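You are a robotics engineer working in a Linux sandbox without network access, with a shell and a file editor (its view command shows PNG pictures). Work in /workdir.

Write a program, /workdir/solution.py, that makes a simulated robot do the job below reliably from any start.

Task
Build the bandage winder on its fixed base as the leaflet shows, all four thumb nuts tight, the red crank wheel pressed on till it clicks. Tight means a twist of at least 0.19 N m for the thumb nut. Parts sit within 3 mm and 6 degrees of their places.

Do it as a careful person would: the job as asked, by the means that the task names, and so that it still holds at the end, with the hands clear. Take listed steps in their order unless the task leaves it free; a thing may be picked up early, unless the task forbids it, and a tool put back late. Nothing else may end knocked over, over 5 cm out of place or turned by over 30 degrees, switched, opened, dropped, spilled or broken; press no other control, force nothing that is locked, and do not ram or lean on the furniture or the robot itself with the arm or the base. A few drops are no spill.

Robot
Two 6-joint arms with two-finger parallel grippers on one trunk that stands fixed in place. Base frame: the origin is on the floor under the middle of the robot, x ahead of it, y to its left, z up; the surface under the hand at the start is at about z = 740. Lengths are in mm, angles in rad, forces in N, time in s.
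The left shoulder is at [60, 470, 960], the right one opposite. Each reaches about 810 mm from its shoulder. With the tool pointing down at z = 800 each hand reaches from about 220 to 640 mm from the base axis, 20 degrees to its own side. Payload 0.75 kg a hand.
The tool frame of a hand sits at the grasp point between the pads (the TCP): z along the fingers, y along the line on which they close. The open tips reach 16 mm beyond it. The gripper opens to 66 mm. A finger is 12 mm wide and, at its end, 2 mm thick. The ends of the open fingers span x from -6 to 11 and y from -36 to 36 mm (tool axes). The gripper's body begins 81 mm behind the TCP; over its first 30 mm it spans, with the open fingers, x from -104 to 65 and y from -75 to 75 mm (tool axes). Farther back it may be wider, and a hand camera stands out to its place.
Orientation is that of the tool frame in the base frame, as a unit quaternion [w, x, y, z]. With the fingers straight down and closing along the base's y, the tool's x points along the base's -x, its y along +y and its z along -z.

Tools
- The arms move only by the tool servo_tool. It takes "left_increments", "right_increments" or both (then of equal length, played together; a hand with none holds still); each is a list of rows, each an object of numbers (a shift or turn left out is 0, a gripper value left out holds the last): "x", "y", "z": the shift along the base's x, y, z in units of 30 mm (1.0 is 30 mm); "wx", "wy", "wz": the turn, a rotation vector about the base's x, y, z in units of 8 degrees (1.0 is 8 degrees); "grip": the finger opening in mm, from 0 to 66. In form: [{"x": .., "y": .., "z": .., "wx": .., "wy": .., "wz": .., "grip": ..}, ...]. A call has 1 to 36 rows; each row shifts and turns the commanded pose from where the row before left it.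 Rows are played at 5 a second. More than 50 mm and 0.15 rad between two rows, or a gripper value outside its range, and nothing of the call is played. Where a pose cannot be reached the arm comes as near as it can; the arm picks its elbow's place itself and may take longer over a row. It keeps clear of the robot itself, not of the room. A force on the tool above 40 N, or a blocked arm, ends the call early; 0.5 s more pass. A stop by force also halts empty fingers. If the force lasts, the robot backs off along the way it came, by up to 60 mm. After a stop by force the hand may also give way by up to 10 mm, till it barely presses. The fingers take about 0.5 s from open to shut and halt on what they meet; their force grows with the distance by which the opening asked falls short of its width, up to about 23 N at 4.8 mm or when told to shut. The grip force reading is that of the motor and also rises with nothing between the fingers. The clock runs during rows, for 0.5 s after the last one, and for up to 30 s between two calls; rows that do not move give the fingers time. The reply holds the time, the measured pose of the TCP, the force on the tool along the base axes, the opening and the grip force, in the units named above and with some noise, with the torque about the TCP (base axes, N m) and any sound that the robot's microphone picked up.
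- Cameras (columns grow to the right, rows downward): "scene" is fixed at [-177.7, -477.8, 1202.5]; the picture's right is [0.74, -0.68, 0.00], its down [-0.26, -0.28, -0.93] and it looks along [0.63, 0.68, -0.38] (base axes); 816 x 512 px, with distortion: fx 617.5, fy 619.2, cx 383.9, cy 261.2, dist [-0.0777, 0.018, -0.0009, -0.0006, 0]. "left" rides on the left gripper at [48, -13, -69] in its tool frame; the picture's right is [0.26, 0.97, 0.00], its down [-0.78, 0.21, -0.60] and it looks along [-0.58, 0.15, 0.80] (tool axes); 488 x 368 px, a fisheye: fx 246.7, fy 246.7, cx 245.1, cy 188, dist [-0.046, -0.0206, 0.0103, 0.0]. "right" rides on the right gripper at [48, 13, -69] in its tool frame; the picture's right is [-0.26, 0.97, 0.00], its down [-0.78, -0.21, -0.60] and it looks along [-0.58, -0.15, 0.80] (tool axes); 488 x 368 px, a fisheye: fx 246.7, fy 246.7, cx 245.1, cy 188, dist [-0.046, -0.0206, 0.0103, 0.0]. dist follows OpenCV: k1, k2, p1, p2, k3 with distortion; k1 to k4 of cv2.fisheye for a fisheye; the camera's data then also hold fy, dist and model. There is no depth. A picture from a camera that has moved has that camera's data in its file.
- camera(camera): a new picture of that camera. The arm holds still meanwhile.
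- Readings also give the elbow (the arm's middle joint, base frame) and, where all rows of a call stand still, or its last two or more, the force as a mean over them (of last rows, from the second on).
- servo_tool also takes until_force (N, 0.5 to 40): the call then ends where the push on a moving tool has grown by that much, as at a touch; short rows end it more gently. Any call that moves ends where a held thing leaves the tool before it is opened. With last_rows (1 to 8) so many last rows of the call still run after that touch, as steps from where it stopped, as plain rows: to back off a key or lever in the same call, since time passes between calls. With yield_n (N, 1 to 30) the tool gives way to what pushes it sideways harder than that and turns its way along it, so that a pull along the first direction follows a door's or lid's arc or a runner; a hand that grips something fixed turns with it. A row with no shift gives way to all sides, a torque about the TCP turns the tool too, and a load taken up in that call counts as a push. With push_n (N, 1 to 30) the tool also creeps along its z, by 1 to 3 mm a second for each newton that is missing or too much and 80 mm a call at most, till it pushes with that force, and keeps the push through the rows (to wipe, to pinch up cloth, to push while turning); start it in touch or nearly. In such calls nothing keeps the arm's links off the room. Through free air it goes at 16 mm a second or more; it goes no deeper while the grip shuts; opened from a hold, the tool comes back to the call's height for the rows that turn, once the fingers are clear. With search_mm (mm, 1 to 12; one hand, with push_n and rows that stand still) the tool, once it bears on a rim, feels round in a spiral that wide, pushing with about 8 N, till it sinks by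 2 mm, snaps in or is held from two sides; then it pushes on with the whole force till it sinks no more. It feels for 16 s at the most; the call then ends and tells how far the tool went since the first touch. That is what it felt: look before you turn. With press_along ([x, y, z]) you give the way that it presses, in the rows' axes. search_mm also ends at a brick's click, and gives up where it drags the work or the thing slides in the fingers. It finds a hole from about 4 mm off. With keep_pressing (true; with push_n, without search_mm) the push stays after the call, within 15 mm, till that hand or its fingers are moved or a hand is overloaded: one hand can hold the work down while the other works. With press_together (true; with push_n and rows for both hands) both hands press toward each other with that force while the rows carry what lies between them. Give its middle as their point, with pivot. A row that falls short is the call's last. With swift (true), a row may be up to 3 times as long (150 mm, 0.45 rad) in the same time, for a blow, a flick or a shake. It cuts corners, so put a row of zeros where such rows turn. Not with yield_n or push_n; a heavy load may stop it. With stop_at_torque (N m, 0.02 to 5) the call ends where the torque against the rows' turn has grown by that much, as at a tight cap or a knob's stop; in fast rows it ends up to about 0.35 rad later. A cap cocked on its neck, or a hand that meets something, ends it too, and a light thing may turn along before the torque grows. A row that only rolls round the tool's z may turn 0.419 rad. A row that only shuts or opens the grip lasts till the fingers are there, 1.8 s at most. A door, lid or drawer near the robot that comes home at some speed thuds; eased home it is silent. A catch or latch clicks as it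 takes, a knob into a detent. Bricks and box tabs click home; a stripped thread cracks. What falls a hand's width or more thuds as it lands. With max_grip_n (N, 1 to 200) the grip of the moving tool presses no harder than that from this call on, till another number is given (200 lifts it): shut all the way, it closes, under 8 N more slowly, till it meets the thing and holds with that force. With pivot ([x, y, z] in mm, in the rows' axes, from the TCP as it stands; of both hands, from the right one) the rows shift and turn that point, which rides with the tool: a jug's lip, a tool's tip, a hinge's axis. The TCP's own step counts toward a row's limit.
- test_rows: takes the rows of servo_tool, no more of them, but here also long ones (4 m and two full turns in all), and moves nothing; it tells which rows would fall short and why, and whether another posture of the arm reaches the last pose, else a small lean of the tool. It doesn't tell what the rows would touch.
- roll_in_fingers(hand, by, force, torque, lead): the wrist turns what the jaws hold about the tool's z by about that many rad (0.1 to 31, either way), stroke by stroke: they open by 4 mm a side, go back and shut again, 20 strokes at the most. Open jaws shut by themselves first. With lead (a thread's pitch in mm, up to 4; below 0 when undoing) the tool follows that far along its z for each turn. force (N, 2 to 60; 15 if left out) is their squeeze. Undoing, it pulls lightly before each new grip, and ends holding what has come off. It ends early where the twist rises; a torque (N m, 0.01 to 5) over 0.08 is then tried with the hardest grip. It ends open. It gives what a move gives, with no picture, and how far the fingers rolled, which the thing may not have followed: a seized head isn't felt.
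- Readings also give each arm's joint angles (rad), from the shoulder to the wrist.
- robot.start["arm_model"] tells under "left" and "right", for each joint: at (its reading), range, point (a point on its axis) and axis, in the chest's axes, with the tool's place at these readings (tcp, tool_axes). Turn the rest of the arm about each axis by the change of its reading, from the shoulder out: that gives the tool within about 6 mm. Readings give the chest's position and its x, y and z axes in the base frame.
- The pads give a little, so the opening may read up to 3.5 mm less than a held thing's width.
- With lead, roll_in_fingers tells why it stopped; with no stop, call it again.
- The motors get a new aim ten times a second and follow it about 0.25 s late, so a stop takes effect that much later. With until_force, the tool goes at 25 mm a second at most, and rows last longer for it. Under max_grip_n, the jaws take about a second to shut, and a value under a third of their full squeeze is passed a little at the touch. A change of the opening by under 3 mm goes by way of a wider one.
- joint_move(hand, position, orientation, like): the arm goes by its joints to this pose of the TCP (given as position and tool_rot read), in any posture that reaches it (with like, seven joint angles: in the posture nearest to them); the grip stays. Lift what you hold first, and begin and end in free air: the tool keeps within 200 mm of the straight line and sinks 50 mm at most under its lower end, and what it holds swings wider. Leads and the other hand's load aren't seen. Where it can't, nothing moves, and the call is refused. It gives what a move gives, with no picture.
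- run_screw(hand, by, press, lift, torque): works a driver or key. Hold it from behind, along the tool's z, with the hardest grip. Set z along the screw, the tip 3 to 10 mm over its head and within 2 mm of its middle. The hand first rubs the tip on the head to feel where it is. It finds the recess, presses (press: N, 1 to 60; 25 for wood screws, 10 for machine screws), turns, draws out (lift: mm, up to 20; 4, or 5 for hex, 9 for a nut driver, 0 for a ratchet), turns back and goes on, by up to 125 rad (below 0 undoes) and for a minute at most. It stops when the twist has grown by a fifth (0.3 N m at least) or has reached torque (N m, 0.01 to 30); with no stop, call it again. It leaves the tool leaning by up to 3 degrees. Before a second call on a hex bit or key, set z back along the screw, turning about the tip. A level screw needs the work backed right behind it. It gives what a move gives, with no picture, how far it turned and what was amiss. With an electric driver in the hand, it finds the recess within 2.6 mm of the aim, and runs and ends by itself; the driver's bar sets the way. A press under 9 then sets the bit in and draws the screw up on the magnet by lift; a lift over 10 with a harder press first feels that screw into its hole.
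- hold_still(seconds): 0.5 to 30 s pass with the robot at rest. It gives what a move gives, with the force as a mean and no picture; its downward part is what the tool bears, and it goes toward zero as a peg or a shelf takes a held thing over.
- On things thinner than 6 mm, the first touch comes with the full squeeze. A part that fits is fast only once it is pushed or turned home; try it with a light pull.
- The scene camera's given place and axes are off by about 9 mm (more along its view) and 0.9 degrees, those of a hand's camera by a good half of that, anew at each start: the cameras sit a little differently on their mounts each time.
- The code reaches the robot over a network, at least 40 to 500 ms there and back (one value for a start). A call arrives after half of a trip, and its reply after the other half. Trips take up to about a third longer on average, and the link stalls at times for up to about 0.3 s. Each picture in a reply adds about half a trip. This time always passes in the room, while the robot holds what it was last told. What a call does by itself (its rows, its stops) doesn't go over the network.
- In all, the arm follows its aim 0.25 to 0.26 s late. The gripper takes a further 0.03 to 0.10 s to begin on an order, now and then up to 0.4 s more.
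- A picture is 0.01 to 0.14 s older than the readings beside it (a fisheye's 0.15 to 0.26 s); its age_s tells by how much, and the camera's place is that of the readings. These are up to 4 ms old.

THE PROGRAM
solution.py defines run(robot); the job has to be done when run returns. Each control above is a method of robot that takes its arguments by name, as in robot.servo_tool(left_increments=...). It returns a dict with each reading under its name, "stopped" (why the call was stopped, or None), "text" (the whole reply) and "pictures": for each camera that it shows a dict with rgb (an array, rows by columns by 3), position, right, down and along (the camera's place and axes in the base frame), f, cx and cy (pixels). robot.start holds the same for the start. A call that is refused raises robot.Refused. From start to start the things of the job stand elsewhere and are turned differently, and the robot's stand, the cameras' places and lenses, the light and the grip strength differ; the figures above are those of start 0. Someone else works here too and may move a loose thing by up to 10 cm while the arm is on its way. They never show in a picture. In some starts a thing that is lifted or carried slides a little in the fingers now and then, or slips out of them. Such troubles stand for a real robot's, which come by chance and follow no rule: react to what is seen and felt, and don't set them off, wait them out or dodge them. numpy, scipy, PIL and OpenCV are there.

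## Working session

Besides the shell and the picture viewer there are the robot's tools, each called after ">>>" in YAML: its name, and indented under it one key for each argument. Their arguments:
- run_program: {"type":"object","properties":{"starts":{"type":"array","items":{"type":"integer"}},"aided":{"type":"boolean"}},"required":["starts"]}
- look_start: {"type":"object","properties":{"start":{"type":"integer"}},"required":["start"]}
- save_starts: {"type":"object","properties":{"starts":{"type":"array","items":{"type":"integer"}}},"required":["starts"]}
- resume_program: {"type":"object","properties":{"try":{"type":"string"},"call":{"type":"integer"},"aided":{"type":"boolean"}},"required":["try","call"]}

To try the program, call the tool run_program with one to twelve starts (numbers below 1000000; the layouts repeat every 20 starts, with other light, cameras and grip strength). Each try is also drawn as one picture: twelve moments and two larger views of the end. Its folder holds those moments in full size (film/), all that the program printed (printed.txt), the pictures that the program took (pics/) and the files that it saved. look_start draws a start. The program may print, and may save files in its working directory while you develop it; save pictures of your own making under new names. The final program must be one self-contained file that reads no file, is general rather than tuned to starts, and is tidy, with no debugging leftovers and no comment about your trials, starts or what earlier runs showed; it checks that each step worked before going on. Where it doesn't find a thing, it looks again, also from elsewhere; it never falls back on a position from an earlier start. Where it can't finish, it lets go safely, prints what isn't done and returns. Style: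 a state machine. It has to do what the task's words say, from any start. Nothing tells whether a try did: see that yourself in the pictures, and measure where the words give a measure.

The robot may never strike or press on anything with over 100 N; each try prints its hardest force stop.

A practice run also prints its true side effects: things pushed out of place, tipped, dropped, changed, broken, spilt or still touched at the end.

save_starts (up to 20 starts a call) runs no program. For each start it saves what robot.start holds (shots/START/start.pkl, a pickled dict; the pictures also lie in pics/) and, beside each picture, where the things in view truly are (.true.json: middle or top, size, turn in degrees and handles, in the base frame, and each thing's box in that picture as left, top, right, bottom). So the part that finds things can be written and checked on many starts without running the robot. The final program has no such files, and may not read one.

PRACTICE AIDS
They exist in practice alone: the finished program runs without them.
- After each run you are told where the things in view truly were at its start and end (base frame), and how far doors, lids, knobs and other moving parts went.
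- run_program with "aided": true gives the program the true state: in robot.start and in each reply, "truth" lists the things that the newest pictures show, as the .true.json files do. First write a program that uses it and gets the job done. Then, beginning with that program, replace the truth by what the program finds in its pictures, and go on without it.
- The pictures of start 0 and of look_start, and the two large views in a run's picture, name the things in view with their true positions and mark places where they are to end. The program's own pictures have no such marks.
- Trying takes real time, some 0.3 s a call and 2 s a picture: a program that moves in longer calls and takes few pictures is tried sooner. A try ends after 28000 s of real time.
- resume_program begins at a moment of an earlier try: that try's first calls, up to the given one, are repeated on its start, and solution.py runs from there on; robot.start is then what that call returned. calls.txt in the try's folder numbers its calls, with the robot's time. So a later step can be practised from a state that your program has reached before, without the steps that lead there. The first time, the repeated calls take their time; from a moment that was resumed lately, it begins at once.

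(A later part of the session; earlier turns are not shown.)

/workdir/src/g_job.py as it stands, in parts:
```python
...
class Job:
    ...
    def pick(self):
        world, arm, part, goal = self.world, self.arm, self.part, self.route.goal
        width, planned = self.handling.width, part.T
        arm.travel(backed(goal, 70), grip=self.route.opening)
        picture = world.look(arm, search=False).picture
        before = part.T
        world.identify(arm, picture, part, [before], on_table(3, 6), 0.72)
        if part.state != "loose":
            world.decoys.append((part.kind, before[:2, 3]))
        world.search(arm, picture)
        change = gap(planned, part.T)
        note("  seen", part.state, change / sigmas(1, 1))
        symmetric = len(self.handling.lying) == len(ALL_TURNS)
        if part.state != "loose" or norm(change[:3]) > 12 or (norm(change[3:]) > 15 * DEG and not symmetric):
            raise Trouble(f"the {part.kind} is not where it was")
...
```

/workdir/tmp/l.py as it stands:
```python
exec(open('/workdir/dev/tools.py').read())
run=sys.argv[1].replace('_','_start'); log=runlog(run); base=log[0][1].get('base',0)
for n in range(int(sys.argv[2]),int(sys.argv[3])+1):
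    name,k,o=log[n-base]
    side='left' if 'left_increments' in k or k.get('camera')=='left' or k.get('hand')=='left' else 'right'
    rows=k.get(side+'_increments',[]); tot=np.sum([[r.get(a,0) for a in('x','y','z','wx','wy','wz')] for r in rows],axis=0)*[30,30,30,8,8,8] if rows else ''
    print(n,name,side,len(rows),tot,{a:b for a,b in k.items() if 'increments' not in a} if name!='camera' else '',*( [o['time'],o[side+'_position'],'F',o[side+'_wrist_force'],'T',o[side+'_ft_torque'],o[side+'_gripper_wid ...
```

>>> run_program:
  starts: [0,1,3,4,8,11,18,19]
  aided: true

```text
start 0: the program ran to its end; ended at 689 s after 308 calls; force stops 0; side effects: bw roller is still touched; picture: runs/014_start0/film.png
truly, at the start (base frame, mm): winder cheek middle [579.0, 133.0, 768.0], turned 4.0 degrees; brass bearing middle [460.0, 528.0, 750.0], turned 5.0 degrees; clamp bar middle [458.0, -147.0, 746.0], turned -112.0 degrees; winder cheek middle [405.0, -42.0, 768.0], turned -77.0 degrees; brass bearing middle [625.0, 318.0, 750.0], turned 18.0 degrees; clamp bar middle [358.0, 37.0, 746.0], turned 95.0 degrees; guide roller middle [347.0, 379.0, 760.0], turned 3.0 degrees; guide roller middle [387.0, 382.0, 760.0], turned 3.0 degrees; guide roller middle [427.0, 384.0, 760.0], turned 3.0 degrees; winder spindle middle [468.0, 376.0, 761.0], turned 3.0 degrees; thumb nut middle [527.0, -19.0, 748.0], turned -173.0 degrees; thumb nut middle [497.0, 29.0, 748.0], turned -110.0 degrees; thumb nut middle [377.0, -239.0, 748.0], turned -173.0 degrees; thumb nut middle [496.0, -222.0, 748.0], turned -153.0 degrees; crank wheel middle [278.0, 433.0, 762.0], turned -98.0 degrees; round face mask middle [425.0, -335.0, 767.0], turned 90.0 degrees
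truly, at the end (base frame, mm): winder cheek middle [440.0, 241.0, 786.0], turned -90.0 degrees; brass bearing middle [460.0, 528.0, 750.0], turned 5.0 degrees; clamp bar middle [458.0, -147.0, 746.0], turned -112.0 degrees; winder cheek middle [441.0, 100.0, 786.0], turned -90.0 degrees; brass bearing middle [625.0, 318.0, 750.0], turned 18.0 degrees; clamp bar middle [358.0, 37.0, 746.0], turned 95.0 degrees; guide roller middle [440.0, 170.0, 804.0], turned -180.0 degrees; guide roller middle [393.0, 170.0, 804.0], turned -180.0 degrees; guide roller middle [417.0, 169.0, 786.0], turned 0.0 degrees; winder spindle middle [467.0, 376.0, 761.0], turned 3.0 degrees; thumb nut middle [527.0, -19.0, 748.0], turned -173.0 degrees; thumb nut middle [497.0, 29.0, 748.0], turned -110.0 degrees; thumb nut middle [377.0, -239.0, 748.0], turned -173.0 degrees; thumb nut middle [496.0, -222.0, 748.0], turned -153.0 degrees; crank wheel middle [278.0, 433.0, 762.0], turned -98.0 degrees; notched rest middle [407.0, 383.0, 751.0], turned -87.0 degrees

start 1: the program ran to its end; ended at 720 s after 310 calls; force stops 0; side effects: bw roller is still touched; picture: runs/014_start1/film.png
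truly, at the start (base frame, mm): winder cheek middle [523.0, -33.0, 768.0], turned 71.0 degrees; brass bearing middle [379.0, 291.0, 750.0], turned -46.0 degrees; clamp bar middle [491.0, -152.0, 746.0], turned -85.0 degrees; winder cheek middle [472.0, -98.0, 768.0], turned -86.0 degrees; brass bearing middle [733.0, 336.0, 750.0], turned -84.0 degrees; clamp bar middle [590.0, -260.0, 746.0], turned 57.0 degrees; guide roller middle [480.0, 333.0, 760.0], turned 11.0 degrees; guide roller middle [519.0, 341.0, 760.0], turned 11.0 degrees; guide roller middle [559.0, 348.0, 760.0], turned 11.0 degrees; winder spindle middle [600.0, 346.0, 761.0], turned 11.0 degrees; thumb nut middle [446.0, -293.0, 748.0], turned -47.0 degrees; thumb nut middle [474.0, -242.0, 748.0], turned 99.0 degrees; thumb nut middle [337.0, -153.0, 748.0], turned -103.0 degrees; thumb nut middle [322.0, 239.0, 748.0], turned 65.0 degrees; crank wheel middle [334.0, 491.0, 762.0], turned 118.0 degrees; solution cup middle [380.0, -385.0, 758.0], turned -90.0 degrees
truly, at the end (base frame, mm): winder cheek middle [491.0, 49.0, 786.0], turned -90.0 degrees; brass bearing middle [379.0, 291.0, 750.0], turned -46.0 degrees; clamp bar middle [491.0, -152.0, 746.0], turned -85.0 degrees; winder cheek middle [491.0, 190.0, 786.0], turned -90.0 degrees; brass bearing middle [733.0, 336.0, 750.0], turned -84.0 degrees; clamp bar middle [590.0, -260.0, 746.0], turned 57.0 degrees; guide roller middle [467.0, 119.0, 786.0], turned 0.0 degrees; guide roller middle [443.0, 118.0, 804.0], turned 180.0 degrees; guide roller middle [558.0, 348.0, 760.0], turned 11.0 degrees; winder spindle middle [599.0, 346.0, 761.0], turned 11.0 degrees; thumb nut middle [446.0, -293.0, 748.0], turned -47.0 degrees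; thumb nut middle [474.0, -242.0, 748.0], turned 99.0 degrees; thumb nut middle [337.0, -153.0, 748.0], turned -103.0 degrees; thumb nut middle [322.0, 239.0, 748.0], turned 65.0 degrees; crank wheel middle [334.0, 491.0, 762.0], turned 118.0 degrees; notched rest middle [539.0, 345.0, 751.0], turned -79.0 degrees

start 3: the program ran to its end; ended at 1119 s after 398 calls; force stops 0; side effects: none; picture: runs/014_start3/film.png
truly, at the start (base frame, mm): winder cheek middle [582.0, 126.0, 768.0], turned -179.0 degrees; brass bearing middle [293.0, 140.0, 750.0], turned -139.0 degrees; clamp bar middle [453.0, -226.0, 746.0], turned -87.0 degrees; winder cheek middle [442.0, -151.0, 768.0], turned -107.0 degrees; brass bearing middle [402.0, -85.0, 750.0], turned 176.0 degrees; clamp bar middle [500.0, -282.0, 746.0], turned 84.0 degrees; guide roller middle [399.0, 315.0, 760.0], turned 0.0 degrees; guide roller middle [439.0, 315.0, 760.0], turned 0.0 degrees; guide roller middle [479.0, 315.0, 760.0], turned 0.0 degrees; winder spindle middle [519.0, 305.0, 761.0], turned 0.0 degrees; thumb nut middle [318.0, -103.0, 748.0], turned 166.0 degrees; thumb nut middle [434.0, -336.0, 748.0], turned 179.0 degrees; thumb nut middle [280.0, -236.0, 748.0], turned 44.0 degrees; thumb nut middle [332.0, -292.0, 748.0], turned -128.0 degrees; crank wheel middle [591.0, 310.0, 762.0], turned -2.0 degrees; notched rest middle [460.0, 315.0, 751.0], turned -90.0 degrees
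truly, at the end (base frame, mm): winder cheek middle [440.0, 140.0, 786.0], turned -90.0 degrees; brass bearing middle [477.0, 140.0, 804.0], turned 90.0 degrees; clamp bar middle [453.0, -226.0, 746.0], turned -87.0 degrees; winder cheek middle [441.0, 1.0, 786.0], turned -90.0 degrees; brass bearing middle [478.0, 1.0, 804.0], turned 90.0 degrees; clamp bar middle [500.0, -282.0, 746.0], turned 84.0 degrees; guide roller middle [416.0, 69.0, 786.0], turned 0.0 degrees; guide roller middle [392.0, 71.0, 804.0], turned 0.0 degrees; guide roller middle [441.0, 69.0, 804.0], turned 0.0 degrees; winder spindle middle [523.0, 305.0, 761.0], turned 0.0 degrees; thumb nut middle [274.0, -35.0, 748.0], turned 165.0 degrees; thumb nut middle [434.0, -336.0, 748.0], turned 179.0 degrees; thumb nut middle [280.0, -236.0, 748.0], turned 44.0 degrees; thumb nut middle [332.0, -292.0, 748.0], turned -128.0 degrees; crank wheel middle [591.0, 310.0, 762.0], turned -2.0 degrees; notched rest middle [463.0, 314.0, 751.0], turned -90.0 degrees

start 4: the program ran to its end; ended at 696 s after 290 calls; force stops 0; side effects: bw roller is still touched; picture: runs/014_start4/film.png
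truly, at the start (base frame, mm): winder cheek middle [535.0, -59.0, 768.0], turned -104.0 degrees; brass bearing middle [369.0, 81.0, 750.0], turned 86.0 degrees; clamp bar middle [467.0, -141.0, 746.0], turned -97.0 degrees; winder cheek middle [636.0, -331.0, 768.0], turned -107.0 degrees; brass bearing middle [285.0, 116.0, 750.0], turned 141.0 degrees; clamp bar middle [320.0, -34.0, 746.0], turned -163.0 degrees; guide roller middle [493.0, 357.0, 760.0], turned -14.0 degrees; guide roller middle [532.0, 348.0, 760.0], turned -14.0 degrees; guide roller middle [571.0, 338.0, 760.0], turned -14.0 degrees; winder spindle middle [608.0, 319.0, 761.0], turned -14.0 degrees; thumb nut middle [313.0, -222.0, 748.0], turned -29.0 degrees; thumb nut middle [356.0, -375.0, 748.0], turned 43.0 degrees; thumb nut middle [405.0, -232.0, 748.0], turned -131.0 degrees; thumb nut middle [446.0, -337.0, 748.0], turned -23.0 degrees; crank wheel middle [317.0, 209.0, 762.0], turned 74.0 degrees; solution cup middle [380.0, -435.0, 758.0], turned -90.0 degrees
truly, at the end (base frame, mm): winder cheek middle [491.0, 0.0, 786.0], turned -90.0 degrees; brass bearing middle [369.0, 81.0, 750.0], turned 86.0 degrees; clamp bar middle [467.0, -141.0, 746.0], turned -97.0 degrees; winder cheek middle [491.0, 140.0, 786.0], turned -90.0 degrees; brass bearing middle [285.0, 116.0, 750.0], turned 141.0 degrees; clamp bar middle [320.0, -34.0, 746.0], turned -163.0 degrees; guide roller middle [467.0, 69.0, 786.0], turned 180.0 degrees; guide roller middle [443.0, 69.0, 804.0], turned -180.0 degrees; guide roller middle [571.0, 338.0, 760.0], turned -14.0 degrees; winder spindle middle [607.0, 319.0, 761.0], turned -14.0 degrees; thumb nut middle [313.0, -222.0, 748.0], turned -29.0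 degrees; thumb nut middle [356.0, -375.0, 748.0], turned 43.0 degrees; thumb nut middle [405.0, -232.0, 748.0], turned -131.0 degrees; thumb nut middle [446.0, -337.0, 748.0], turned -23.0 degrees; crank wheel middle [317.0, 209.0, 762.0], turned 74.0 degrees; solution cup middle [380.0, -435.0, 758.0], turned -90.0 degrees

start 8: the program ran to its end; ended at 473 s after 160 calls; force stops 0; side effects: bw cheek is still touched; picture: runs/014_start8/film.png
truly, at the start (base frame, mm): winder cheek middle [509.0, -87.0, 768.0], turned -76.0 degrees; brass bearing middle [345.0, 300.0, 750.0], turned 17.0 degrees; clamp bar middle [687.0, 126.0, 746.0], turned 3.0 degrees; winder cheek middle [604.0, -161.0, 768.0], turned -104.0 degrees; brass bearing middle [464.0, 459.0, 750.0], turned 91.0 degrees; clamp bar middle [569.0, -325.0, 746.0], turned -115.0 degrees; guide roller middle [440.0, 350.0, 760.0], turned -8.0 degrees; guide roller middle [480.0, 345.0, 760.0], turned -8.0 degrees; guide roller middle [519.0, 339.0, 760.0], turned -8.0 degrees; winder spindle middle [557.0, 324.0, 761.0], turned -8.0 degrees; thumb nut middle [359.0, 96.0, 748.0], turned 105.0 degrees; thumb nut middle [356.0, 253.0, 748.0], turned 178.0 degrees; thumb nut middle [363.0, -23.0, 748.0], turned -13.0 degrees; thumb nut middle [415.0, -239.0, 748.0], turned -64.0 degrees; crank wheel middle [662.0, 264.0, 762.0], turned -123.0 degrees; notched rest middle [500.0, 342.0, 751.0], turned -98.0 degrees
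truly, at the end (base frame, mm): winder cheek middle [538.0, 140.0, 844.0], turned -90.0 degrees; brass bearing middle [345.0, 300.0, 750.0], turned 17.0 degrees; clamp bar middle [687.0, 126.0, 746.0], turned 3.0 degrees; winder cheek middle [604.0, -161.0, 768.0], turned -104.0 degrees; brass bearing middle [464.0, 459.0, 750.0], turned 91.0 degrees; clamp bar middle [569.0, -325.0, 746.0], turned -115.0 degrees; guide roller middle [440.0, 350.0, 760.0], turned -8.0 degrees; guide roller middle [480.0, 345.0, 760.0], turned -8.0 degrees; guide roller middle [519.0, 339.0, 760.0], turned -8.0 degrees; winder spindle middle [557.0, 324.0, 761.0], turned -8.0 degrees; thumb nut middle [359.0, 96.0, 748.0], turned 105.0 degrees; thumb nut middle [356.0, 253.0, 748.0], turned 178.0 degrees; thumb nut middle [363.0, -23.0, 748.0], turned -13.0 degrees; thumb nut middle [415.0, -239.0, 748.0], turned -64.0 degrees; crank wheel middle [662.0, 264.0, 762.0], turned -123.0 degrees; notched rest middle [500.0, 342.0, 751.0], turned -98.0 degrees

start 11: the program ran to its end; ended at 1746 s after 614 calls; force stops 1, the hardest at 40 N; side effects: bw nut is still touched; picture: runs/014_start11/film.png
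truly, at the start (base frame, mm): winder cheek middle [570.0, -16.0, 768.0], turned 83.0 degrees; brass bearing middle [287.0, 217.0, 750.0], turned -172.0 degrees; clamp bar middle [526.0, -171.0, 746.0], turned 72.0 degrees; winder cheek middle [445.0, -92.0, 768.0], turned -90.0 degrees; brass bearing middle [312.0, 96.0, 750.0], turned -11.0 degrees; clamp bar middle [354.0, -260.0, 746.0], turned 97.0 degrees; guide roller middle [467.0, 322.0, 760.0], turned 20.0 degrees; guide roller middle [505.0, 336.0, 760.0], turned 20.0 degrees; guide roller middle [542.0, 350.0, 760.0], turned 20.0 degrees; winder spindle middle [583.0, 354.0, 761.0], turned 20.0 degrees; thumb nut middle [324.0, 39.0, 748.0], turned -39.0 degrees; thumb nut middle [384.0, -180.0, 748.0], turned 23.0 degrees; thumb nut middle [544.0, -258.0, 748.0], turned -48.0 degrees; thumb nut middle [330.0, -103.0, 748.0], turned 25.0 degrees; crank wheel middle [529.0, 498.0, 762.0], turned 97.0 degrees; notched rest middle [524.0, 343.0, 751.0], turned -70.0 degrees
truly, at the end (base frame, mm): winder cheek middle [490.0, 50.0, 786.0], turned -90.0 degrees; brass bearing middle [527.0, 49.0, 804.0], turned 90.0 degrees; clamp bar middle [489.0, 50.0, 820.0], turned 90.0 degrees; winder cheek middle [490.0, 190.0, 786.0], turned -90.0 degrees; brass bearing middle [527.0, 190.0, 804.0], turned -90.0 degrees; clamp bar middle [489.0, 190.0, 820.0], turned 90.0 degrees; guide roller middle [467.0, 119.0, 786.0], turned 0.0 degrees; guide roller middle [443.0, 119.0, 804.0], turned 0.0 degrees; guide roller middle [491.0, 120.0, 804.0], turned 0.0 degrees; winder spindle middle [527.0, 111.0, 807.0], turned 0.0 degrees; thumb nut middle [420.0, 190.0, 834.0], turned 40.0 degrees; thumb nut middle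 [384.0, -180.0, 748.0], turned 23.0 degrees; thumb nut middle [544.0, -258.0, 748.0], turned -48.0 degrees; thumb nut middle [421.0, 188.0, 854.0], turned 38.0 degrees; crank wheel middle [529.0, 498.0, 762.0], turned 97.0 degrees; notched rest middle [524.0, 343.0, 751.0], turned -70.0 degrees

start 18: the program ran to its end; ended at 549 s after 236 calls; force stops 1, the hardest at 42 N; side effects: bw roller is still touched; picture: runs/014_start18/film.png
truly, at the start (base frame, mm): winder cheek middle [589.0, -134.0, 768.0], turned 177.0 degrees; brass bearing middle [284.0, 78.0, 750.0], turned -100.0 degrees; clamp bar middle [300.0, -180.0, 746.0], turned -177.0 degrees; winder cheek middle [436.0, -113.0, 768.0], turned -92.0 degrees; brass bearing middle [362.0, 227.0, 750.0], turned -141.0 degrees; clamp bar middle [455.0, -339.0, 746.0], turned -89.0 degrees; guide roller middle [447.0, 267.0, 760.0], turned 14.0 degrees; guide roller middle [486.0, 276.0, 760.0], turned 14.0 degrees; guide roller middle [525.0, 286.0, 760.0], turned 14.0 degrees; winder spindle middle [566.0, 286.0, 761.0], turned 14.0 degrees; thumb nut middle [577.0, 41.0, 748.0], turned -147.0 degrees; thumb nut middle [447.0, -225.0, 748.0], turned -51.0 degrees; thumb nut middle [531.0, -53.0, 748.0], turned 94.0 degrees; thumb nut middle [283.0, -332.0, 748.0], turned -115.0 degrees; crank wheel middle [346.0, 440.0, 762.0], turned 26.0 degrees; notched rest middle [506.0, 281.0, 751.0], turned -76.0 degrees
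truly, at the end (base frame, mm): winder cheek middle [439.0, 0.0, 786.0], turned -90.0 degrees; brass bearing middle [284.0, 78.0, 750.0], turned -100.0 degrees; clamp bar middle [300.0, -180.0, 746.0], turned -177.0 degrees; winder cheek middle [440.0, 140.0, 786.0], turned -90.0 degrees; brass bearing middle [362.0, 227.0, 750.0], turned -141.0 degrees; clamp bar middle [455.0, -339.0, 746.0], turned -89.0 degrees; guide roller middle [446.0, 267.0, 760.0], turned 14.0 degrees; guide roller middle [392.0, 69.0, 804.0], turned 180.0 degrees; guide roller middle [416.0, 70.0, 786.0], turned 0.0 degrees; winder spindle middle [565.0, 285.0, 761.0], turned 14.0 degrees; thumb nut middle [577.0, 41.0, 748.0], turned -147.0 degrees; thumb nut middle [447.0, -225.0, 748.0], turned -51.0 degrees; thumb nut middle [531.0, -53.0, 748.0], turned 94.0 degrees; thumb nut middle [283.0, -332.0, 748.0], turned -115.0 degrees; crank wheel middle [346.0, 440.0, 762.0], turned 26.0 degrees; notched rest middle [505.0, 281.0, 751.0], turned -76.0 degrees

start 19: the program ran to its end; ended at 1168 s after 467 calls; force stops 0; side effects: none; picture: runs/014_start19/film.png
truly, at the start (base frame, mm): winder cheek middle [535.0, -67.0, 768.0], turned -76.0 degrees; brass bearing middle [611.0, 192.0, 750.0], turned 130.0 degrees; clamp bar middle [470.0, -210.0, 746.0], turned -90.0 degrees; winder cheek middle [539.0, -158.0, 768.0], turned -76.0 degrees; brass bearing middle [302.0, 234.0, 750.0], turned -87.0 degrees; clamp bar middle [381.0, -328.0, 746.0], turned -116.0 degrees; guide roller middle [396.0, 275.0, 760.0], turned 2.0 degrees; guide roller middle [436.0, 276.0, 760.0], turned 2.0 degrees; guide roller middle [476.0, 278.0, 760.0], turned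 2.0 degrees; winder spindle middle [516.0, 269.0, 761.0], turned 2.0 degrees; thumb nut middle [263.0, -90.0, 748.0], turned 145.0 degrees; thumb nut middle [309.0, 99.0, 748.0], turned -12.0 degrees; thumb nut middle [340.0, -127.0, 748.0], turned -103.0 degrees; thumb nut middle [268.0, 43.0, 748.0], turned 36.0 degrees; crank wheel middle [321.0, 345.0, 762.0], turned 1.0 degrees; notched rest middle [457.0, 277.0, 751.0], turned -88.0 degrees
truly, at the end (base frame, mm): winder cheek middle [440.0, 0.0, 786.0], turned -90.0 degrees; brass bearing middle [476.0, 0.0, 804.0], turned 90.0 degrees; clamp bar middle [440.0, 140.0, 820.0], turned 90.0 degrees; winder cheek middle [440.0, 140.0, 786.0], turned -90.0 degrees; brass bearing middle [477.0, 140.0, 804.0], turned -90.0 degrees; clamp bar middle [441.0, 1.0, 820.0], turned -90.0 degrees; guide roller middle [416.0, 69.0, 786.0], turned 0.0 degrees; guide roller middle [392.0, 70.0, 804.0], turned 0.0 degrees; guide roller middle [440.0, 69.0, 804.0], turned 0.0 degrees; winder spindle middle [477.0, 59.0, 807.0], turned 0.0 degrees; thumb nut middle [263.0, -90.0, 748.0], turned 145.0 degrees; thumb nut middle [309.0, 99.0, 748.0], turned -12.0 degrees; thumb nut middle [340.0, -127.0, 748.0], turned -103.0 degrees; thumb nut middle [268.0, 43.0, 748.0], turned 36.0 degrees; crank wheel middle [321.0, 345.0, 762.0], turned 1.0 degrees; solution cup middle [330.0, -435.0, 758.0], turned -90.0 degrees
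```

```bash
cd /workdir; cat > tmp/n.sh <<'E'
#!/bin/bash
# usage: n.sh run_start from to
awk -v a=$2 -v b=${3:-99999} '{n=substr($1,2,length($1)-2)+0; if(n>=a&&n<=b) print}' /workdir/runs/${1/_/_start}/notes.txt | grep -v "identify" | cut -c1-${W:-170}
E
chmod +x tmp/n.sh; for d in runs/014_*; do echo $d; grep -E "TROUBLE|Error" $d/notes.txt | cut -c1-120; done; W=250 tmp/n.sh 014_11 400 | grep -A200 "carry .* nut" | head -90
```

```text
runs/014_start0
[137] TROUBLE the roller 2 does not go home
[202] TROUBLE the roller 3 does not go home
[237] TROUBLE the roller 3 does not go home
[274] TROUBLE the roller 3 does not go home
[308] TROUBLE the roller 3 does not go home
runs/014_start1
[109] TROUBLE the right cheek does not go home
[192] TROUBLE the roller 2 does not go home
[227] TROUBLE the roller 2 does not go home
[263] TROUBLE the roller 2 does not go home
[310] TROUBLE the roller 2 does not go home
runs/014_start11
[73] TROUBLE the left cheek does not go home
[113] TROUBLE the left cheek does not go home
[196] TROUBLE the right cheek does not go home
[524] TROUBLE the left arm was stopped: stopped in row 25 (left hand): the force on the tool passed its limit at 40 N (t
[553] TROUBLE nut not engaged
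[584] TROUBLE nut not engaged
[614] TROUBLE nut not engaged
runs/014_start18
[162] TROUBLE the roller 2 does not go home
[168] TROUBLE the left arm was stopped: stopped in row 1 (left hand): the force on the tool passed its limit at 42 N (th
[203] TROUBLE the roller 2 does not go home
[236] TROUBLE the roller 2 does not go home
runs/014_start19
[91] TROUBLE the left cheek does not go home
[211] TROUBLE the roller 2 does not go home
[266] TROUBLE the roller 3 does not go home
[322] TROUBLE the bearing is not where it was
[437] TROUBLE the fingers missed the nut
[447] TROUBLE the fingers missed the nut
[457] TROUBLE the fingers missed the nut
[467] TROUBLE the fingers missed the nut
runs/014_start3
[86] TROUBLE the right cheek does not go home
[126] TROUBLE the right cheek does not go home
[166] TROUBLE the right cheek does not go home
[298] TROUBLE the right arm was stopped: stopped in row 8 (right hand): the held thing left the tool; the commanded pose
[303] TROUBLE the bearing is not where it was
[335] TROUBLE no bearing was found
[377] TROUBLE the spindle is not where it was
[384] TROUBLE the spindle is not where it was
[391] TROUBLE the spindle is not where it was
[398] TROUBLE the spindle is not where it was
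runs/014_start4
[71] TROUBLE the left cheek does not go home
[186] TROUBLE the roller 2 does not go home
[219] TROUBLE the roller 2 does not go home
[255] TROUBLE the roller 2 does not go home
[290] TROUBLE the roller 2 does not go home
runs/014_start8
[31] TROUBLE the right arm was stopped: stopped in row 8 (right hand): the held thing left the tool; the commanded pose 
[83] TROUBLE the left cheek does not go home
[122] TROUBLE the left cheek does not go home
[160] TROUBLE the left cheek does not go home
[456] STATE carry near left nut 1199 273
[456]   seating 0.9
[456]   yaws [ 130 -210]
[458] load [0.4  0.93] [ 0.   -0.14  2.86  0.1  -0.32 -0.01]
[458]   look 0.92 0.98 22.4 [-0.79 -1.08 34.33]
[458] STATE start_nut near left nut 1206 274
[460] load [0.9] [-0.04 -0.02  0.08  0.06  0.01 -0.01]
[460]   look 0.92 0.98 22.4 [-0.2  -0.18 17.07]
[461]   hover [ 0.38  0.46 11.82]
[462]    down [-0.29 -0.31  7.08] lag [ -3.88   1.8  -11.97   1.01   1.25   0.02] F [ 1.9 -1.1 11.5] T [0.07 0.24 0.03] 22.4 []
[463]   rubbed [-0.28 -0.36  6.99]
[463]    rubbed [-0.28 -0.36  6.99] lag [ -2.22   1.5  -10.04   0.64   1.19   0.1 ] F [-2.4  3.   5.7] T [-0.01  0.   -0.02] 22.4 []
[464] load [0.81] [ 0.05  0.02  0.02  0.03 -0.04 -0.02]
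[464]   look 0.84 0.99 22.4 [-0.32 -0.32  6.96]
[466]    turned [-0.23 -0.49  5.88] lag [ 0.22  0.3   3.68 -0.4  -0.28 -0.22] F [ 5.  -4.3 -2.7] T [0.14 0.03 0.06] 22.4 []
[467] load [0.82] [-0.09  0.   -0.17 -0.02 -0.03  0.01]
[467]   look 0.83 0.98 22.4 [-0.29 -0.33  5.83]
[468]    pulled [-0.24 -0.2   6.02] lag [ 3.15 -1.88 15.35 -0.82 -0.98  0.1 ] F [  2.9  -1.5 -19.5] T [-0.13 -0.25  0.03] 22.4 []
[469] load [0.85] [ 0.05 -0.03 -0.03  0.02 -0.01  0.01]
[469]   look 0.84 0.98 22.4 [-0.31 -0.41  6.02]
[475]   nut 0 0.86 [-0.15 -0.12  5.74] [ 0.45 -1.2  -0.74 -0.09  0.33  0.33]
[479]    stroke [-0.15 -0.12  5.74] lag [ 0.53  0.25  4.82 -0.52 -0.68  0.05] F [ 3.  -4.1 -4.3] T [0.08 0.13 0.  ] 23.8 []
[484]   nut 1 0.84 [-0.17 -0.18  4.97] [-0.37 -0.85 -2.21 -0.03  0.17  0.15]
[488]    stroke [-0.17 -0.18  4.97] lag [ 0.3   0.19  6.34 -0.57 -0.43 -0.14] F [ 6.5 -5.5 -4.9] T [0.12 0.17 0.04] 22.4 []
[493]   nut 2 0.85 [-0.19 -0.13  4.08] [ 0.08 -0.29 -1.97 -0.02  0.18 -0.01]
[497]    stroke [-0.19 -0.13  4.08] lag [-0.37  0.33  5.88 -0.34 -0.49 -0.4 ] F [ 6.1 -4.8 -6. ] T [-0.1  -0.04  0.03] 23.9 []
[502]   nut 3 0.83 [-0.2  -0.2   2.98] [ 0.8  -0.47 -2.86  0.04  0.02  0.38]
[506]    stroke [-0.2  -0.2   2.98] lag [ 0.57  0.01  6.98 -0.44 -0.92 -0.04] F [ 5.2 -2.6 -5.9] T [0.26 0.08 0.02] 22.4 []
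[511]   nut 4 0.85 [-0.13 -0.22  2.25] [-0.95  0.06 -0.87  0.04  0.01  0.37]
[515]    stroke [-0.13 -0.22  2.25] lag [ 0.4   0.23  5.87 -0.1  -0.55 -0.42] F [ 6.5 -5.4  0. ] T [0.05 0.06 0.  ] 24.0 []
[520]   nut 5 0.89 [-0.17 -0.16  1.37] [ 0.97  0.63  0.07  0.   -0.1  -0.01]
[524] TROUBLE the left arm was stopped: stopped in row 25 (left hand): the force on the tool passed its limit at 40 N (the readings are from after the stop); the commanded pose is now the measured one
[524] STATE recover near left nut 1467 287
[527] STATE choose near left nut 1470 288
[527] route near left nut 1.92 left True False [321.96 -93.91 759.1 ] [ 0.21 -0.27 -0.94]
[527] STATE pick near left nut 1470 296
[529]   seen loose [0.09 0.07 0.   0.   0.   0.38]
[531]   near 0.82 [-1.42  0.17 -1.2  -0.05 -0.03 -0.11]
[533]   at [-1.18  1.54 -0.73  0.19  0.21  0.04]
[534]   width 23.1 20.1
[535] STATE carry near left nut 1495 298
[535]   seating 1.32
[535]   yaws [ 135 -210]
[539] load [0.88] [ 0.21 -0.02 -0.11  0.03 -0.07  0.01]
[539]   look 0.88 0.96 23.3 [ 0.05  1.39 34.36]
[539] STATE start_nut near left nut 1513 300
[541] load [0.83] [ 0.03  0.   -0.08 -0.01 -0.05 -0.  ]
[541]   look 0.84 0.97 23.3 [ 0.06  0.17 19.37]
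[542]   hover [-1.92 -0.33 17.1 ]
[543]   hover [-2.42 -0.6  16.93]
[544]   hover [-2.42 -0.6  16.83]
[545]    down [-3.5  -0.81 14.84] lag [ -5.31   4.92 -19.55   1.4    1.9    0.04] F [-3.5  2.6 23.9] T [ 0.08  0.14 -0.01] 22.3 []
[546]   rubbed [-3.78 -0.86 14.85]
[546]    rubbed [-3.78 -0.86 14.85] lag [ -4.99   3.34 -17.85   1.22   1.75  -0.13] F [-3.5  3.4 21.9] T [ 0.03  0.06 -0.04] 22.3 []
[547] load [0.4  0.7  0.66 0.74] [-0.62  0.01 -2.1   0.02 -3.3   0.02]
[547]   look 0.77 0.95 22.3 [-2.46 -0.9  16.73]
[550]    turned [ 0.43  1.79 16.84] lag [ 2.08  1.74  2.45 -0.15 -0.74  0.24] F [ 0.8 -2.7  3.3] T [0.16 0.07 0.  ] 22.3 []
[551] load [0.88] [ 0.18  0.07 -0.08  0.06 -0.07 -0.  ]
[551]   look 0.9 0.97 22.3 [ 0.15  2.04 16.83]
[552]    pulled [ 1.66  2.44 16.93] lag [ 4.6  -2.3  15.38 -0.58 -1.62  0.25] F [ 2.  -3.5 -3.2] T [-0.12 -0.16  0.  ] 22.3 []
[553] load [0.9] [-0.01 -0.02 -0.03  0.05  0.02  0.01]
[553]   look 0.9 0.99 22.3 [ 1.63  2.2  17.05]
[553] NOT ENGAGED
[553] TROUBLE nut not engaged
[553] STATE recover near left nut 1556 309
[554] STATE stop_over near left nut 1560 309
[554] stopover 1.61 [320.  170.  739.9] -160.0
[556] load [0.84] [ 0.1  -0.09 -0.16 -0.03 -0.01  0.02]
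[556]   look 0.85 0.77 22.3 
[558]   down [  0.84  -1.21 -16.98  -0.07  -0.6    0.06]
[561] STATE choose near left nut 1576 314
[561] route near left nut 1.46 left True False [315.05 169.43 760.9 ] [-0. -0. -1.]
[561] STATE pick near left nut 1576 324
[563]   seen loose [-0.12 -0.02  0.    0.    0.    0.69]
[565]   near 0.97 [ 0.83 -0.31 -0.87  0.05 -0.08  0.47]
[567]   at [ 0.75 -0.58 -0.63 -0.22 -0.19 -0.28]
[568]   width 22.6 20.1
[569] STATE carry near left nut 1601 325
[569]   seating 1.32
[569]   yaws [ 130 -210]
[572] load [0.95] [ 0.27 -0.05  0.03 -0.01  0.12  0.  ]
[572]   look 0.97 0.98 22.6 [ 0.53 -1.53 34.67]
[572] STATE start_nut near left nut 1615 326
[574] load [0.91] [-0.    0.02 -0.02 -0.09  0.01 -0.  ]
[574]   look 0.93 0.98 22.6 [ 0.12 -0.51 19.55]
[575]   hover [-0.34 -0.54 16.66]
[576]    down [-2.29 -0.68 15.31] lag [ -5.39   2.76 -20.15   1.53   1.85  -0.05] F [-1.3  3.4 24.6] T [ 0.1   0.25 -0.08] 22.6 []
[577]   rubbed [-3.73 -0.95 15.22]
[577]    rubbed [-3.73 -0.95 15.22] lag [ -4.73   3.49 -18.24   1.35   1.84   0.01] F [-3.5  2.7 23. ] T [ 0.13  0.23 -0.09] 22.6 []
[578] load [0.72 0.92] [-0.22 -0.02 -1.6   0.01 -0.47 -0.02]
```

```bash
cd /workdir; W=130 tmp/n.sh 014_4 44 72; W=130 tmp/n.sh 014_4 160 186; python tmp/l.py 014_11 521 526 | cut -c1-260
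```

```text
[45]   at [ 0.48  0.33 -0.25  0.09  0.17  0.07]
[46]   width 15.4 26.3
[47] STATE carry left cheek 135 43
[47]   seating 0.2
[50] load [0.55 0.49 0.66 0.47 0.67 0.44 0.65 0.41 0.56 0.39 0.47] [ 1.14 -0.27  2.46  0.35  0.25  0.11]
[50]   look 0.76 0.79 15.2 [ -0.38  -1.59 101.95  -0.38  -1.55 102.29]
[50] STATE insert left cheek 149 48
[52] load [0.69 0.69 0.68 0.69 0.65 0.49 0.58 0.4  0.58 0.39 0.68] [-0.04  0.02  0.05 -0.02 -0.09  0.02]
[52]   look 0.76 0.82 15.2 [-0.53 -1.46 89.01 -0.53 -1.57 88.54]
[53]   hover [ 0.23  0.85 80.72  0.23  0.9  80.78]
[54]   hover [ 0.14  0.84 83.22  0.14  1.25 82.74]
[55]   hover [ 0.84 -0.25 82.11  0.84 -0.47 82.46]
[56]   down [-0.19  0.24 71.24 -0.2   0.16 72.68]
[57] load [0.71 0.7  0.69 0.7  0.67 0.7  0.56 0.33 0.5  0.3  0.7 ] [ 0.08  0.02 -0.   -0.02  0.08  0.05]
[57]   look 0.77 0.85 15.2 [-0.14  0.37 71.03 -0.15  0.24 72.73]
[57] STATE push_home left cheek 166 57
[58]   home [ 0.01 -0.28 54.62  0.01 -0.23 55.18] [ 2.2 -1.8  2.1]
[59]   home [ 0.04  0.18 37.33  0.03 -0.6  38.42] [ 1.1 -0.9  2.6]
[60]   home [-0.    0.18 19.63 -0.    0.07 20.4 ] [ 1.4 -2.   1.3]
[61]   home [ 1.35 -1.53  7.32  1.34 -1.42  8.92] [-3.6  2.7  5.3]
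[62]   home [ 1.2  -1.12  1.22  1.19 -1.03  2.53] [-4.6  2.7  5.3]
[63] load [0.61 0.63 0.63 0.61 0.61 0.62 0.6  0.6  0.59 0.58 0.63] [ 1.33 -0.18 -1.07  0.03  0.96 -0.21]
[63]   look 0.69 0.78 15.2 [ 2.45 -1.04  1.03  2.41 -0.45  4.59]
[64]   home [ 1.79 -0.77  1.5   1.78 -0.45  3.39] [-6.8  5.7  3.7]
[65] load [0.63 0.62 0.63 0.63 0.61 0.59 0.6  0.61 0.57 0.59 0.63] [ 0.69 -0.07 -0.08  0.09  0.76 -0.08]
[65]   look 0.68 0.78 15.2 [ 2.39 -0.87  0.76  2.35 -0.34  4.3 ]
[66]   home [ 1.83 -0.71  1.34  1.81 -0.42  3.19] [-7.5  6.3  4. ]
[67] load [0.62 0.61 0.62 0.6  0.6  0.61 0.58 0.6  0.55 0.57 0.63] [ 0.22 -0.    0.06  0.03  0.38 -0.  ]
[67]   look 0.66 0.79 15.2 [ 2.08 -0.77  0.9   2.05 -0.44  3.57]
[68]   home [ 1.96 -0.65  1.1   1.94 -0.32  3.21] [-5.4  4.1  5.7]
[69] load [0.63 0.64 0.62 0.62 0.63 0.62 0.61 0.61 0.61 0.59 0.63] [ 0.19 -0.01  0.04  0.02  0.33  0.01]
[69]   look 0.7 0.78 15.2 [ 2.14 -0.69  0.69  2.11 -0.36  3.55]
[70]   home [ 1.68 -0.75  1.28  1.67 -0.42  2.74] [-7.4  5.3  2.6]
[71] load [0.64 0.63 0.64 0.63 0.63 0.6  0.61 0.6  0.57 0.6  0.62] [ 0.44 -0.04 -0.1   0.05  0.62 -0.01]
[71]   look 0.71 0.79 15.2 [ 2.07 -0.71  0.75  2.04 -0.34  3.48]
[71] TROUBLE the left cheek does not go home
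[71] STATE recover left cheek 200 75
[72] STATE stop_over left cheek 206 75
[72] stopover 0.43 [350.  290.  739.9] 150.0
[162]   seen loose [ 0.1   0.32  0.    0.    0.   -0.09]
[164]   near 0.8 [ 0.78 -0.27 -0.03 -0.13 -0.04 -0.05]
[166]   at [ 0.77  0.81  0.84  0.13 -0.16 -0.17]
[167]   width 13.0 26.0
[168] STATE carry roller 2 432 121
[168]   seating 0.72
[171] load [0.89] [ 0.02 -0.03 -0.56  0.18  0.38  0.07]
[171]   look 0.91 0.94 13.0 [ 1.19 -1.03 55.35  1.6  -1.04 54.17]
[171] STATE insert roller 2 442 122
[173] load [0.85] [ 0.06 -0.03 -0.18  0.09  0.11  0.04]
[173]   look 0.86 0.96 13.0 [ 0.91 -0.65 27.23  0.94 -0.66 26.11]
[174]   hover [-0.29  0.26 18.53 -0.09  0.26 18.98]
[175]   down [1.01 0.64 7.68 0.67 0.63 8.16]
[176] load [0.89] [ 0.08 -0.01 -0.13  0.08 -0.03  0.03]
[176]   look 0.88 0.97 13.0 [1.03 0.44 7.85 0.78 0.44 8.45]
[176] STATE push_home roller 2 451 124
[177]   home [ 1.61 -2.42  2.16  1.65 -2.42  1.54] [-8.1  7.3  7.4]
[178] load [0.88] [ 0.14  0.01 -0.07  0.08  0.31  0.03]
[178]   look 0.87 0.98 13.0 [ 1.56 -2.84  2.65  1.58 -2.84  1.13]
[179]   home [ 1.53 -2.33  2.44  1.78 -2.34  1.1 ] [ 0.4 -5.2  9.1]
[180] load [0.87] [ 0.1  -0.02 -0.06  0.06  0.07 -0.01]
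[180]   look 0.87 0.97 13.0 [ 1.46 -2.59  2.62  1.66 -2.6   1.13]
[181]   home [ 1.01 -2.34  2.37  1.45 -2.34  1.45] [-8.8  5.9  3.4]
[182] load [0.9] [ 0.12  0.01 -0.02  0.05  0.15 -0.06]
[182]   look 0.9 0.97 13.0 [ 1.14 -2.53  2.56  1.41 -2.54  1.28]
[183]   home [ 1.24 -2.63  2.54  1.51 -2.64  1.26] [-4.7  2.9  5.6]
[184] load [0.9] [ 0.08 -0.   -0.03  0.04  0.01  0.02]
[184]   look 0.91 0.96 13.0 [ 1.28 -2.8   2.55  1.58 -2.8   1.33]
[185]   home [ 1.36 -2.7   2.54  1.44 -2.71  1.14] [-0.6 -2.4 10.1]
[186] load [0.89] [ 0.05 -0.02 -0.05  0.03 -0.14  0.02]
[186]   look 0.89 0.96 13.0 [ 1.41 -2.87  2.35  1.54 -2.87  1.43]
[186] TROUBLE the roller 2 does not go home
[186] STATE recover roller 2 468 135
521 servo_tool left 3 [ 5.77 -0.78  3.98 -0.48 -0.78 -0.09] {} 1452.2 [418.3, 190.1, 854.4] F [-1.2, 1.8, -3.7] T [-0.13, -0.13, 0.06] 39.0  
522 servo_tool left 2 [0. 0. 0. 0. 0. 0.] {} 1453.4 [418.4, 189.9, 854.7] F [-1.8, -1.2, -2.7] T [-0.03, -0.15, -0.02] 22.6  
523 servo_tool left 36 [  -4.93   -0.94  -23.09    0.77   -4.45 -174.63] {} 1461.3 [419.9, 188.0, 852.3] F [1.4, -0.4, 11.2] T [0.13, 0.29, 0.21] 24.1  
524 servo_tool left 36 [  -0.99    2.75   16.76    1.23  -11.14 -164.69] {} 1466.8 [433.8, 189.1, 853.9] F [2.5, -1.8, -3.7] T [0.0, 0.02, 0.01] 0.1 stopped in row 25 (left hand): the force on the tool passed its limit at 40 N (the readings are from after the 
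525 servo_tool left 2 [0. 0. 0. 0. 0. 0.] {} 1468.0 [434.2, 189.7, 854.0] F [1.3, -1.2, 0.4] T [-0.09, -0.09, 0.01] 33.1  
526 servo_tool left 8 [-0.52 -0.3  50.95 -0.87 -0.9   0.1 ] {} 1470.3 [431.2, 192.1, 889.8] F [-0.5, 0.2, -4.8] T [-0.12, -0.11, 0.0] 33.1  
```

```bash
cd /workdir; W=150 tmp/n.sh 014_19 428 441; echo; W=150 tmp/n.sh 014_19 314 328;  echo; W=150 tmp/n.sh 014_18 162 170; echo; W=150 tmp/n.sh 014_3 288 340; grep identify runs/014_start3/notes.txt | grep spindle | tail -8; W=150 tmp/n.sh 014_8 22 48
```

```text
[429]   mounted 0.68 0.67 0.84 [-0.12 -0.22  0.54 -0.12 -0.22  0.19]
[429] STATE choose far right nut 1079 277
[429] route far right nut 3.14 left True False [263.77  41.7  761.1 ] [ 0.64  0.06 -0.77]
[430] STATE pick far right nut 1024 278
[432]   seen loose [-0.07  0.07  0.    0.    0.    0.46]
[434]   near 0.93 [ 10.81   0.33 -35.48  -0.22  -0.07   1.22]
[436]   at [ 19.17  -0.57 -54.93  -0.46  -0.1    0.89]
[437]   width 0.0 20.6
[437] TROUBLE the fingers missed the nut
[437] STATE recover far right nut 1106 283
[440] STATE choose far right nut 1110 285
[440] route far right nut 3.14 left True False [263.63  41.69 761.1 ] [ 0.64  0.08 -0.77]
[440] STATE pick far right nut 1110 286

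[314]   down [-0.47 -0.4  14.62 -0.47 -0.39 14.61]
[315] load [0.45 0.49 0.47 0.39 0.42 0.4  0.36 0.37 0.31 0.37 0.48] [ 0.32  0.02  0.32  0.03  1.75 -0.1 ]
[315]   look 0.51 0.91 22.5 [-0.06 -0.42 13.88 -0.07 -0.35 14.59]
[315] STATE push_home left bearing 772 179
[316]   home [ 0.11 -0.26  0.89  0.11 -0.16  1.07] [-9.2  6.8  3.2]
[317] load [0.55 0.53 0.5  0.56 0.32 0.39 0.39 0.37 0.26 0.34 0.55] [-0.27  0.03  0.01 -0.02 -1.01  0.02]
[317]   look 0.56 0.75 22.5 [-0.22 -0.22  0.96 -0.22 -0.12  0.78]
[317] STATE release left bearing 777 183
[320]   mounted 0.65 0.43 0.91 [ 0.18 -0.09  0.82  0.18 -0.12  0.68]
[320] STATE choose right bearing 785 184
[320] route right bearing 3.37 left True False [607.   200.91 763.42] [ 0.33 -0.45 -0.83]
[320] STATE pick right bearing 785 185
[322]   seen loose [-1.56 -1.61  0.    0.    0.   94.01]
[322] TROUBLE the bearing is not where it was
[322] STATE recover right bearing 794 187
[325] STATE choose right bearing 800 187
[325] route right bearing 4.52 left True False [609.05 190.17 760.42] [ 0.43  0.36 -0.83]
[325] STATE pick right bearing 800 188
[327]   seen loose [ 0.29  0.88  0.    0.    0.   -0.3 ]

[162] load [0.79] [ 0.02 -0.01 -0.02  0.   -0.03 -0.  ]
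[162]   look 0.8 0.95 12.5 [ 1.14 -2.23  2.39  0.81 -2.24  1.  ]
[162] TROUBLE the roller 2 does not go home
[162] STATE recover roller 2 393 106
[163] STATE stop_over roller 2 396 106
[163] stopover 0.79 [290.   200.   746.83] 0.0
[165] load [0.57 0.71 0.68 0.71 0.63 0.58 0.64 0.56 0.66 0.52 0.73] [ 3.97  0.05  1.27  0.01 -3.89  0.53]
[165]   look 0.79 0.65 12.5 
[167]   down [ 1.51  0.96 -0.28  0.09 -0.07 -0.08]
[168] TROUBLE the left arm was stopped: stopped in row 1 (left hand): the force on the tool passed its limit at 42 N (the readings are from after the 
[168] STATE recover roller 2 409 109
[169] STATE stop_over roller 2 411 109
[169] stopover 0.79 [290.   200.   746.83] 180.0

[288]   mounted 0.51 0.48 0.91 [-0.4   0.18  0.41 -0.4   0.12  0.43]
[288] STATE choose right bearing 807 183
[288] route right bearing 1.5 right True False [396.08 -92.88 757.05] [ 0.03  0.47 -0.88]
[290] STATE pick right bearing 530 183
[292]   seen loose [0.17 1.52 0.   0.   0.   0.32]
[294]   near 0.54 [2.04 0.68 1.43 0.09 0.12 0.05]
[296]   at [ 0.1   0.28 -0.49 -0.18 -0.02 -0.21]
[297]   width 22.4 23.5
[298] TROUBLE the right arm was stopped: stopped in row 8 (right hand): the held thing left the tool; the commanded pose is now the measured one
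[298] STATE recover right bearing 838 185
[301] STATE choose right bearing 842 187
[301] route right bearing 1.68 right True False [394.65 -91.31 757.05] [ 0.07  0.46 -0.88]
[301] STATE pick right bearing 842 187
[303]   seen unseen [ 0.08 -0.03  0.    0.    0.   -0.06]
[303] TROUBLE the bearing is not where it was
[303] STATE recover right bearing 848 189
[306] STATE choose right bearing 854 190
[306] STATE search right bearing 854 190
[335] TROUBLE no bearing was found
[335] STATE recover right bearing 948 205
[338] STATE choose right bearing 952 206
[338] STATE search right bearing 952 206
[3] identify spindle [0.12, 0.1] [337. 315.] 1.0 0.99
[3] identify spindle [0.12, 0.1] [337. 315.] 1.0 0.99
[5] identify spindle [0.02, 0.02, 0.59, 0.51, 0.0, 0.0] [513. 316.] 0.97 1.0
[375] identify spindle [0.29, 0.21] [510. 317.] 0.96 0.95
[382] identify spindle [0.31, 0.22] [510. 317.] 0.94 0.95
[389] identify spindle [0.29, 0.24] [510. 317.] 0.94 0.93
[396] identify spindle [0.32, 0.27] [510. 317.] 0.94 0.94
[22] unseen [] [533.19  66.55]
[22] STATE choose left cheek 66 24
[22] route left cheek 2.98 right False False [492.29 -93.78 794.51] [ 0.17  0.04 -0.98]
[22] STATE pick left cheek 66 25
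[24]   seen loose [-0.1   0.02  0.    0.    0.   -0.07]
[26]   near 0.96 [ 0.3   2.46  1.91  0.47 -0.56  0.11]
[28]   at [-1.67 -2.49 -2.34 -0.4   0.46 -0.13]
[29]   width 15.4 30.8
[30] STATE stop_over left cheek 88 27
[30] stopover 0.49 [290.  -40.  739.9] -90.0
[31] TROUBLE the right arm was stopped: stopped in row 8 (right hand): the held thing left the tool; the commanded pose is now the measured one
[31] STATE recover left cheek 91 28
[34] STATE choose left cheek 95 29
[34] route left cheek 2.91 right False False [484.35 -96.53 794.51] [ 0.17  0.05 -0.98]
[34] STATE pick left cheek 95 31
[36]   seen loose [-0.23 -0.04  0.    0.    0.   -0.01]
[38]   near 0.93 [-1.18  1.26 -0.28  0.14  0.05  0.38]
[40]   at [ 0.15  2.31  1.26  0.27 -0.35  0.09]
[41]   width 15.1 31.0
[42] STATE stop_over left cheek 114 33
[42] stopover 0.49 [290.  -40.  739.9] -90.0
[45] load [0.61 0.87] [ 1.37 -0.18  1.9   0.38  2.04  0.48]
[45]   look 0.89 0.36 15.0 
[47]   down [-1.4  -1.58 -0.23 -0.05 -0.18  0.08]
```

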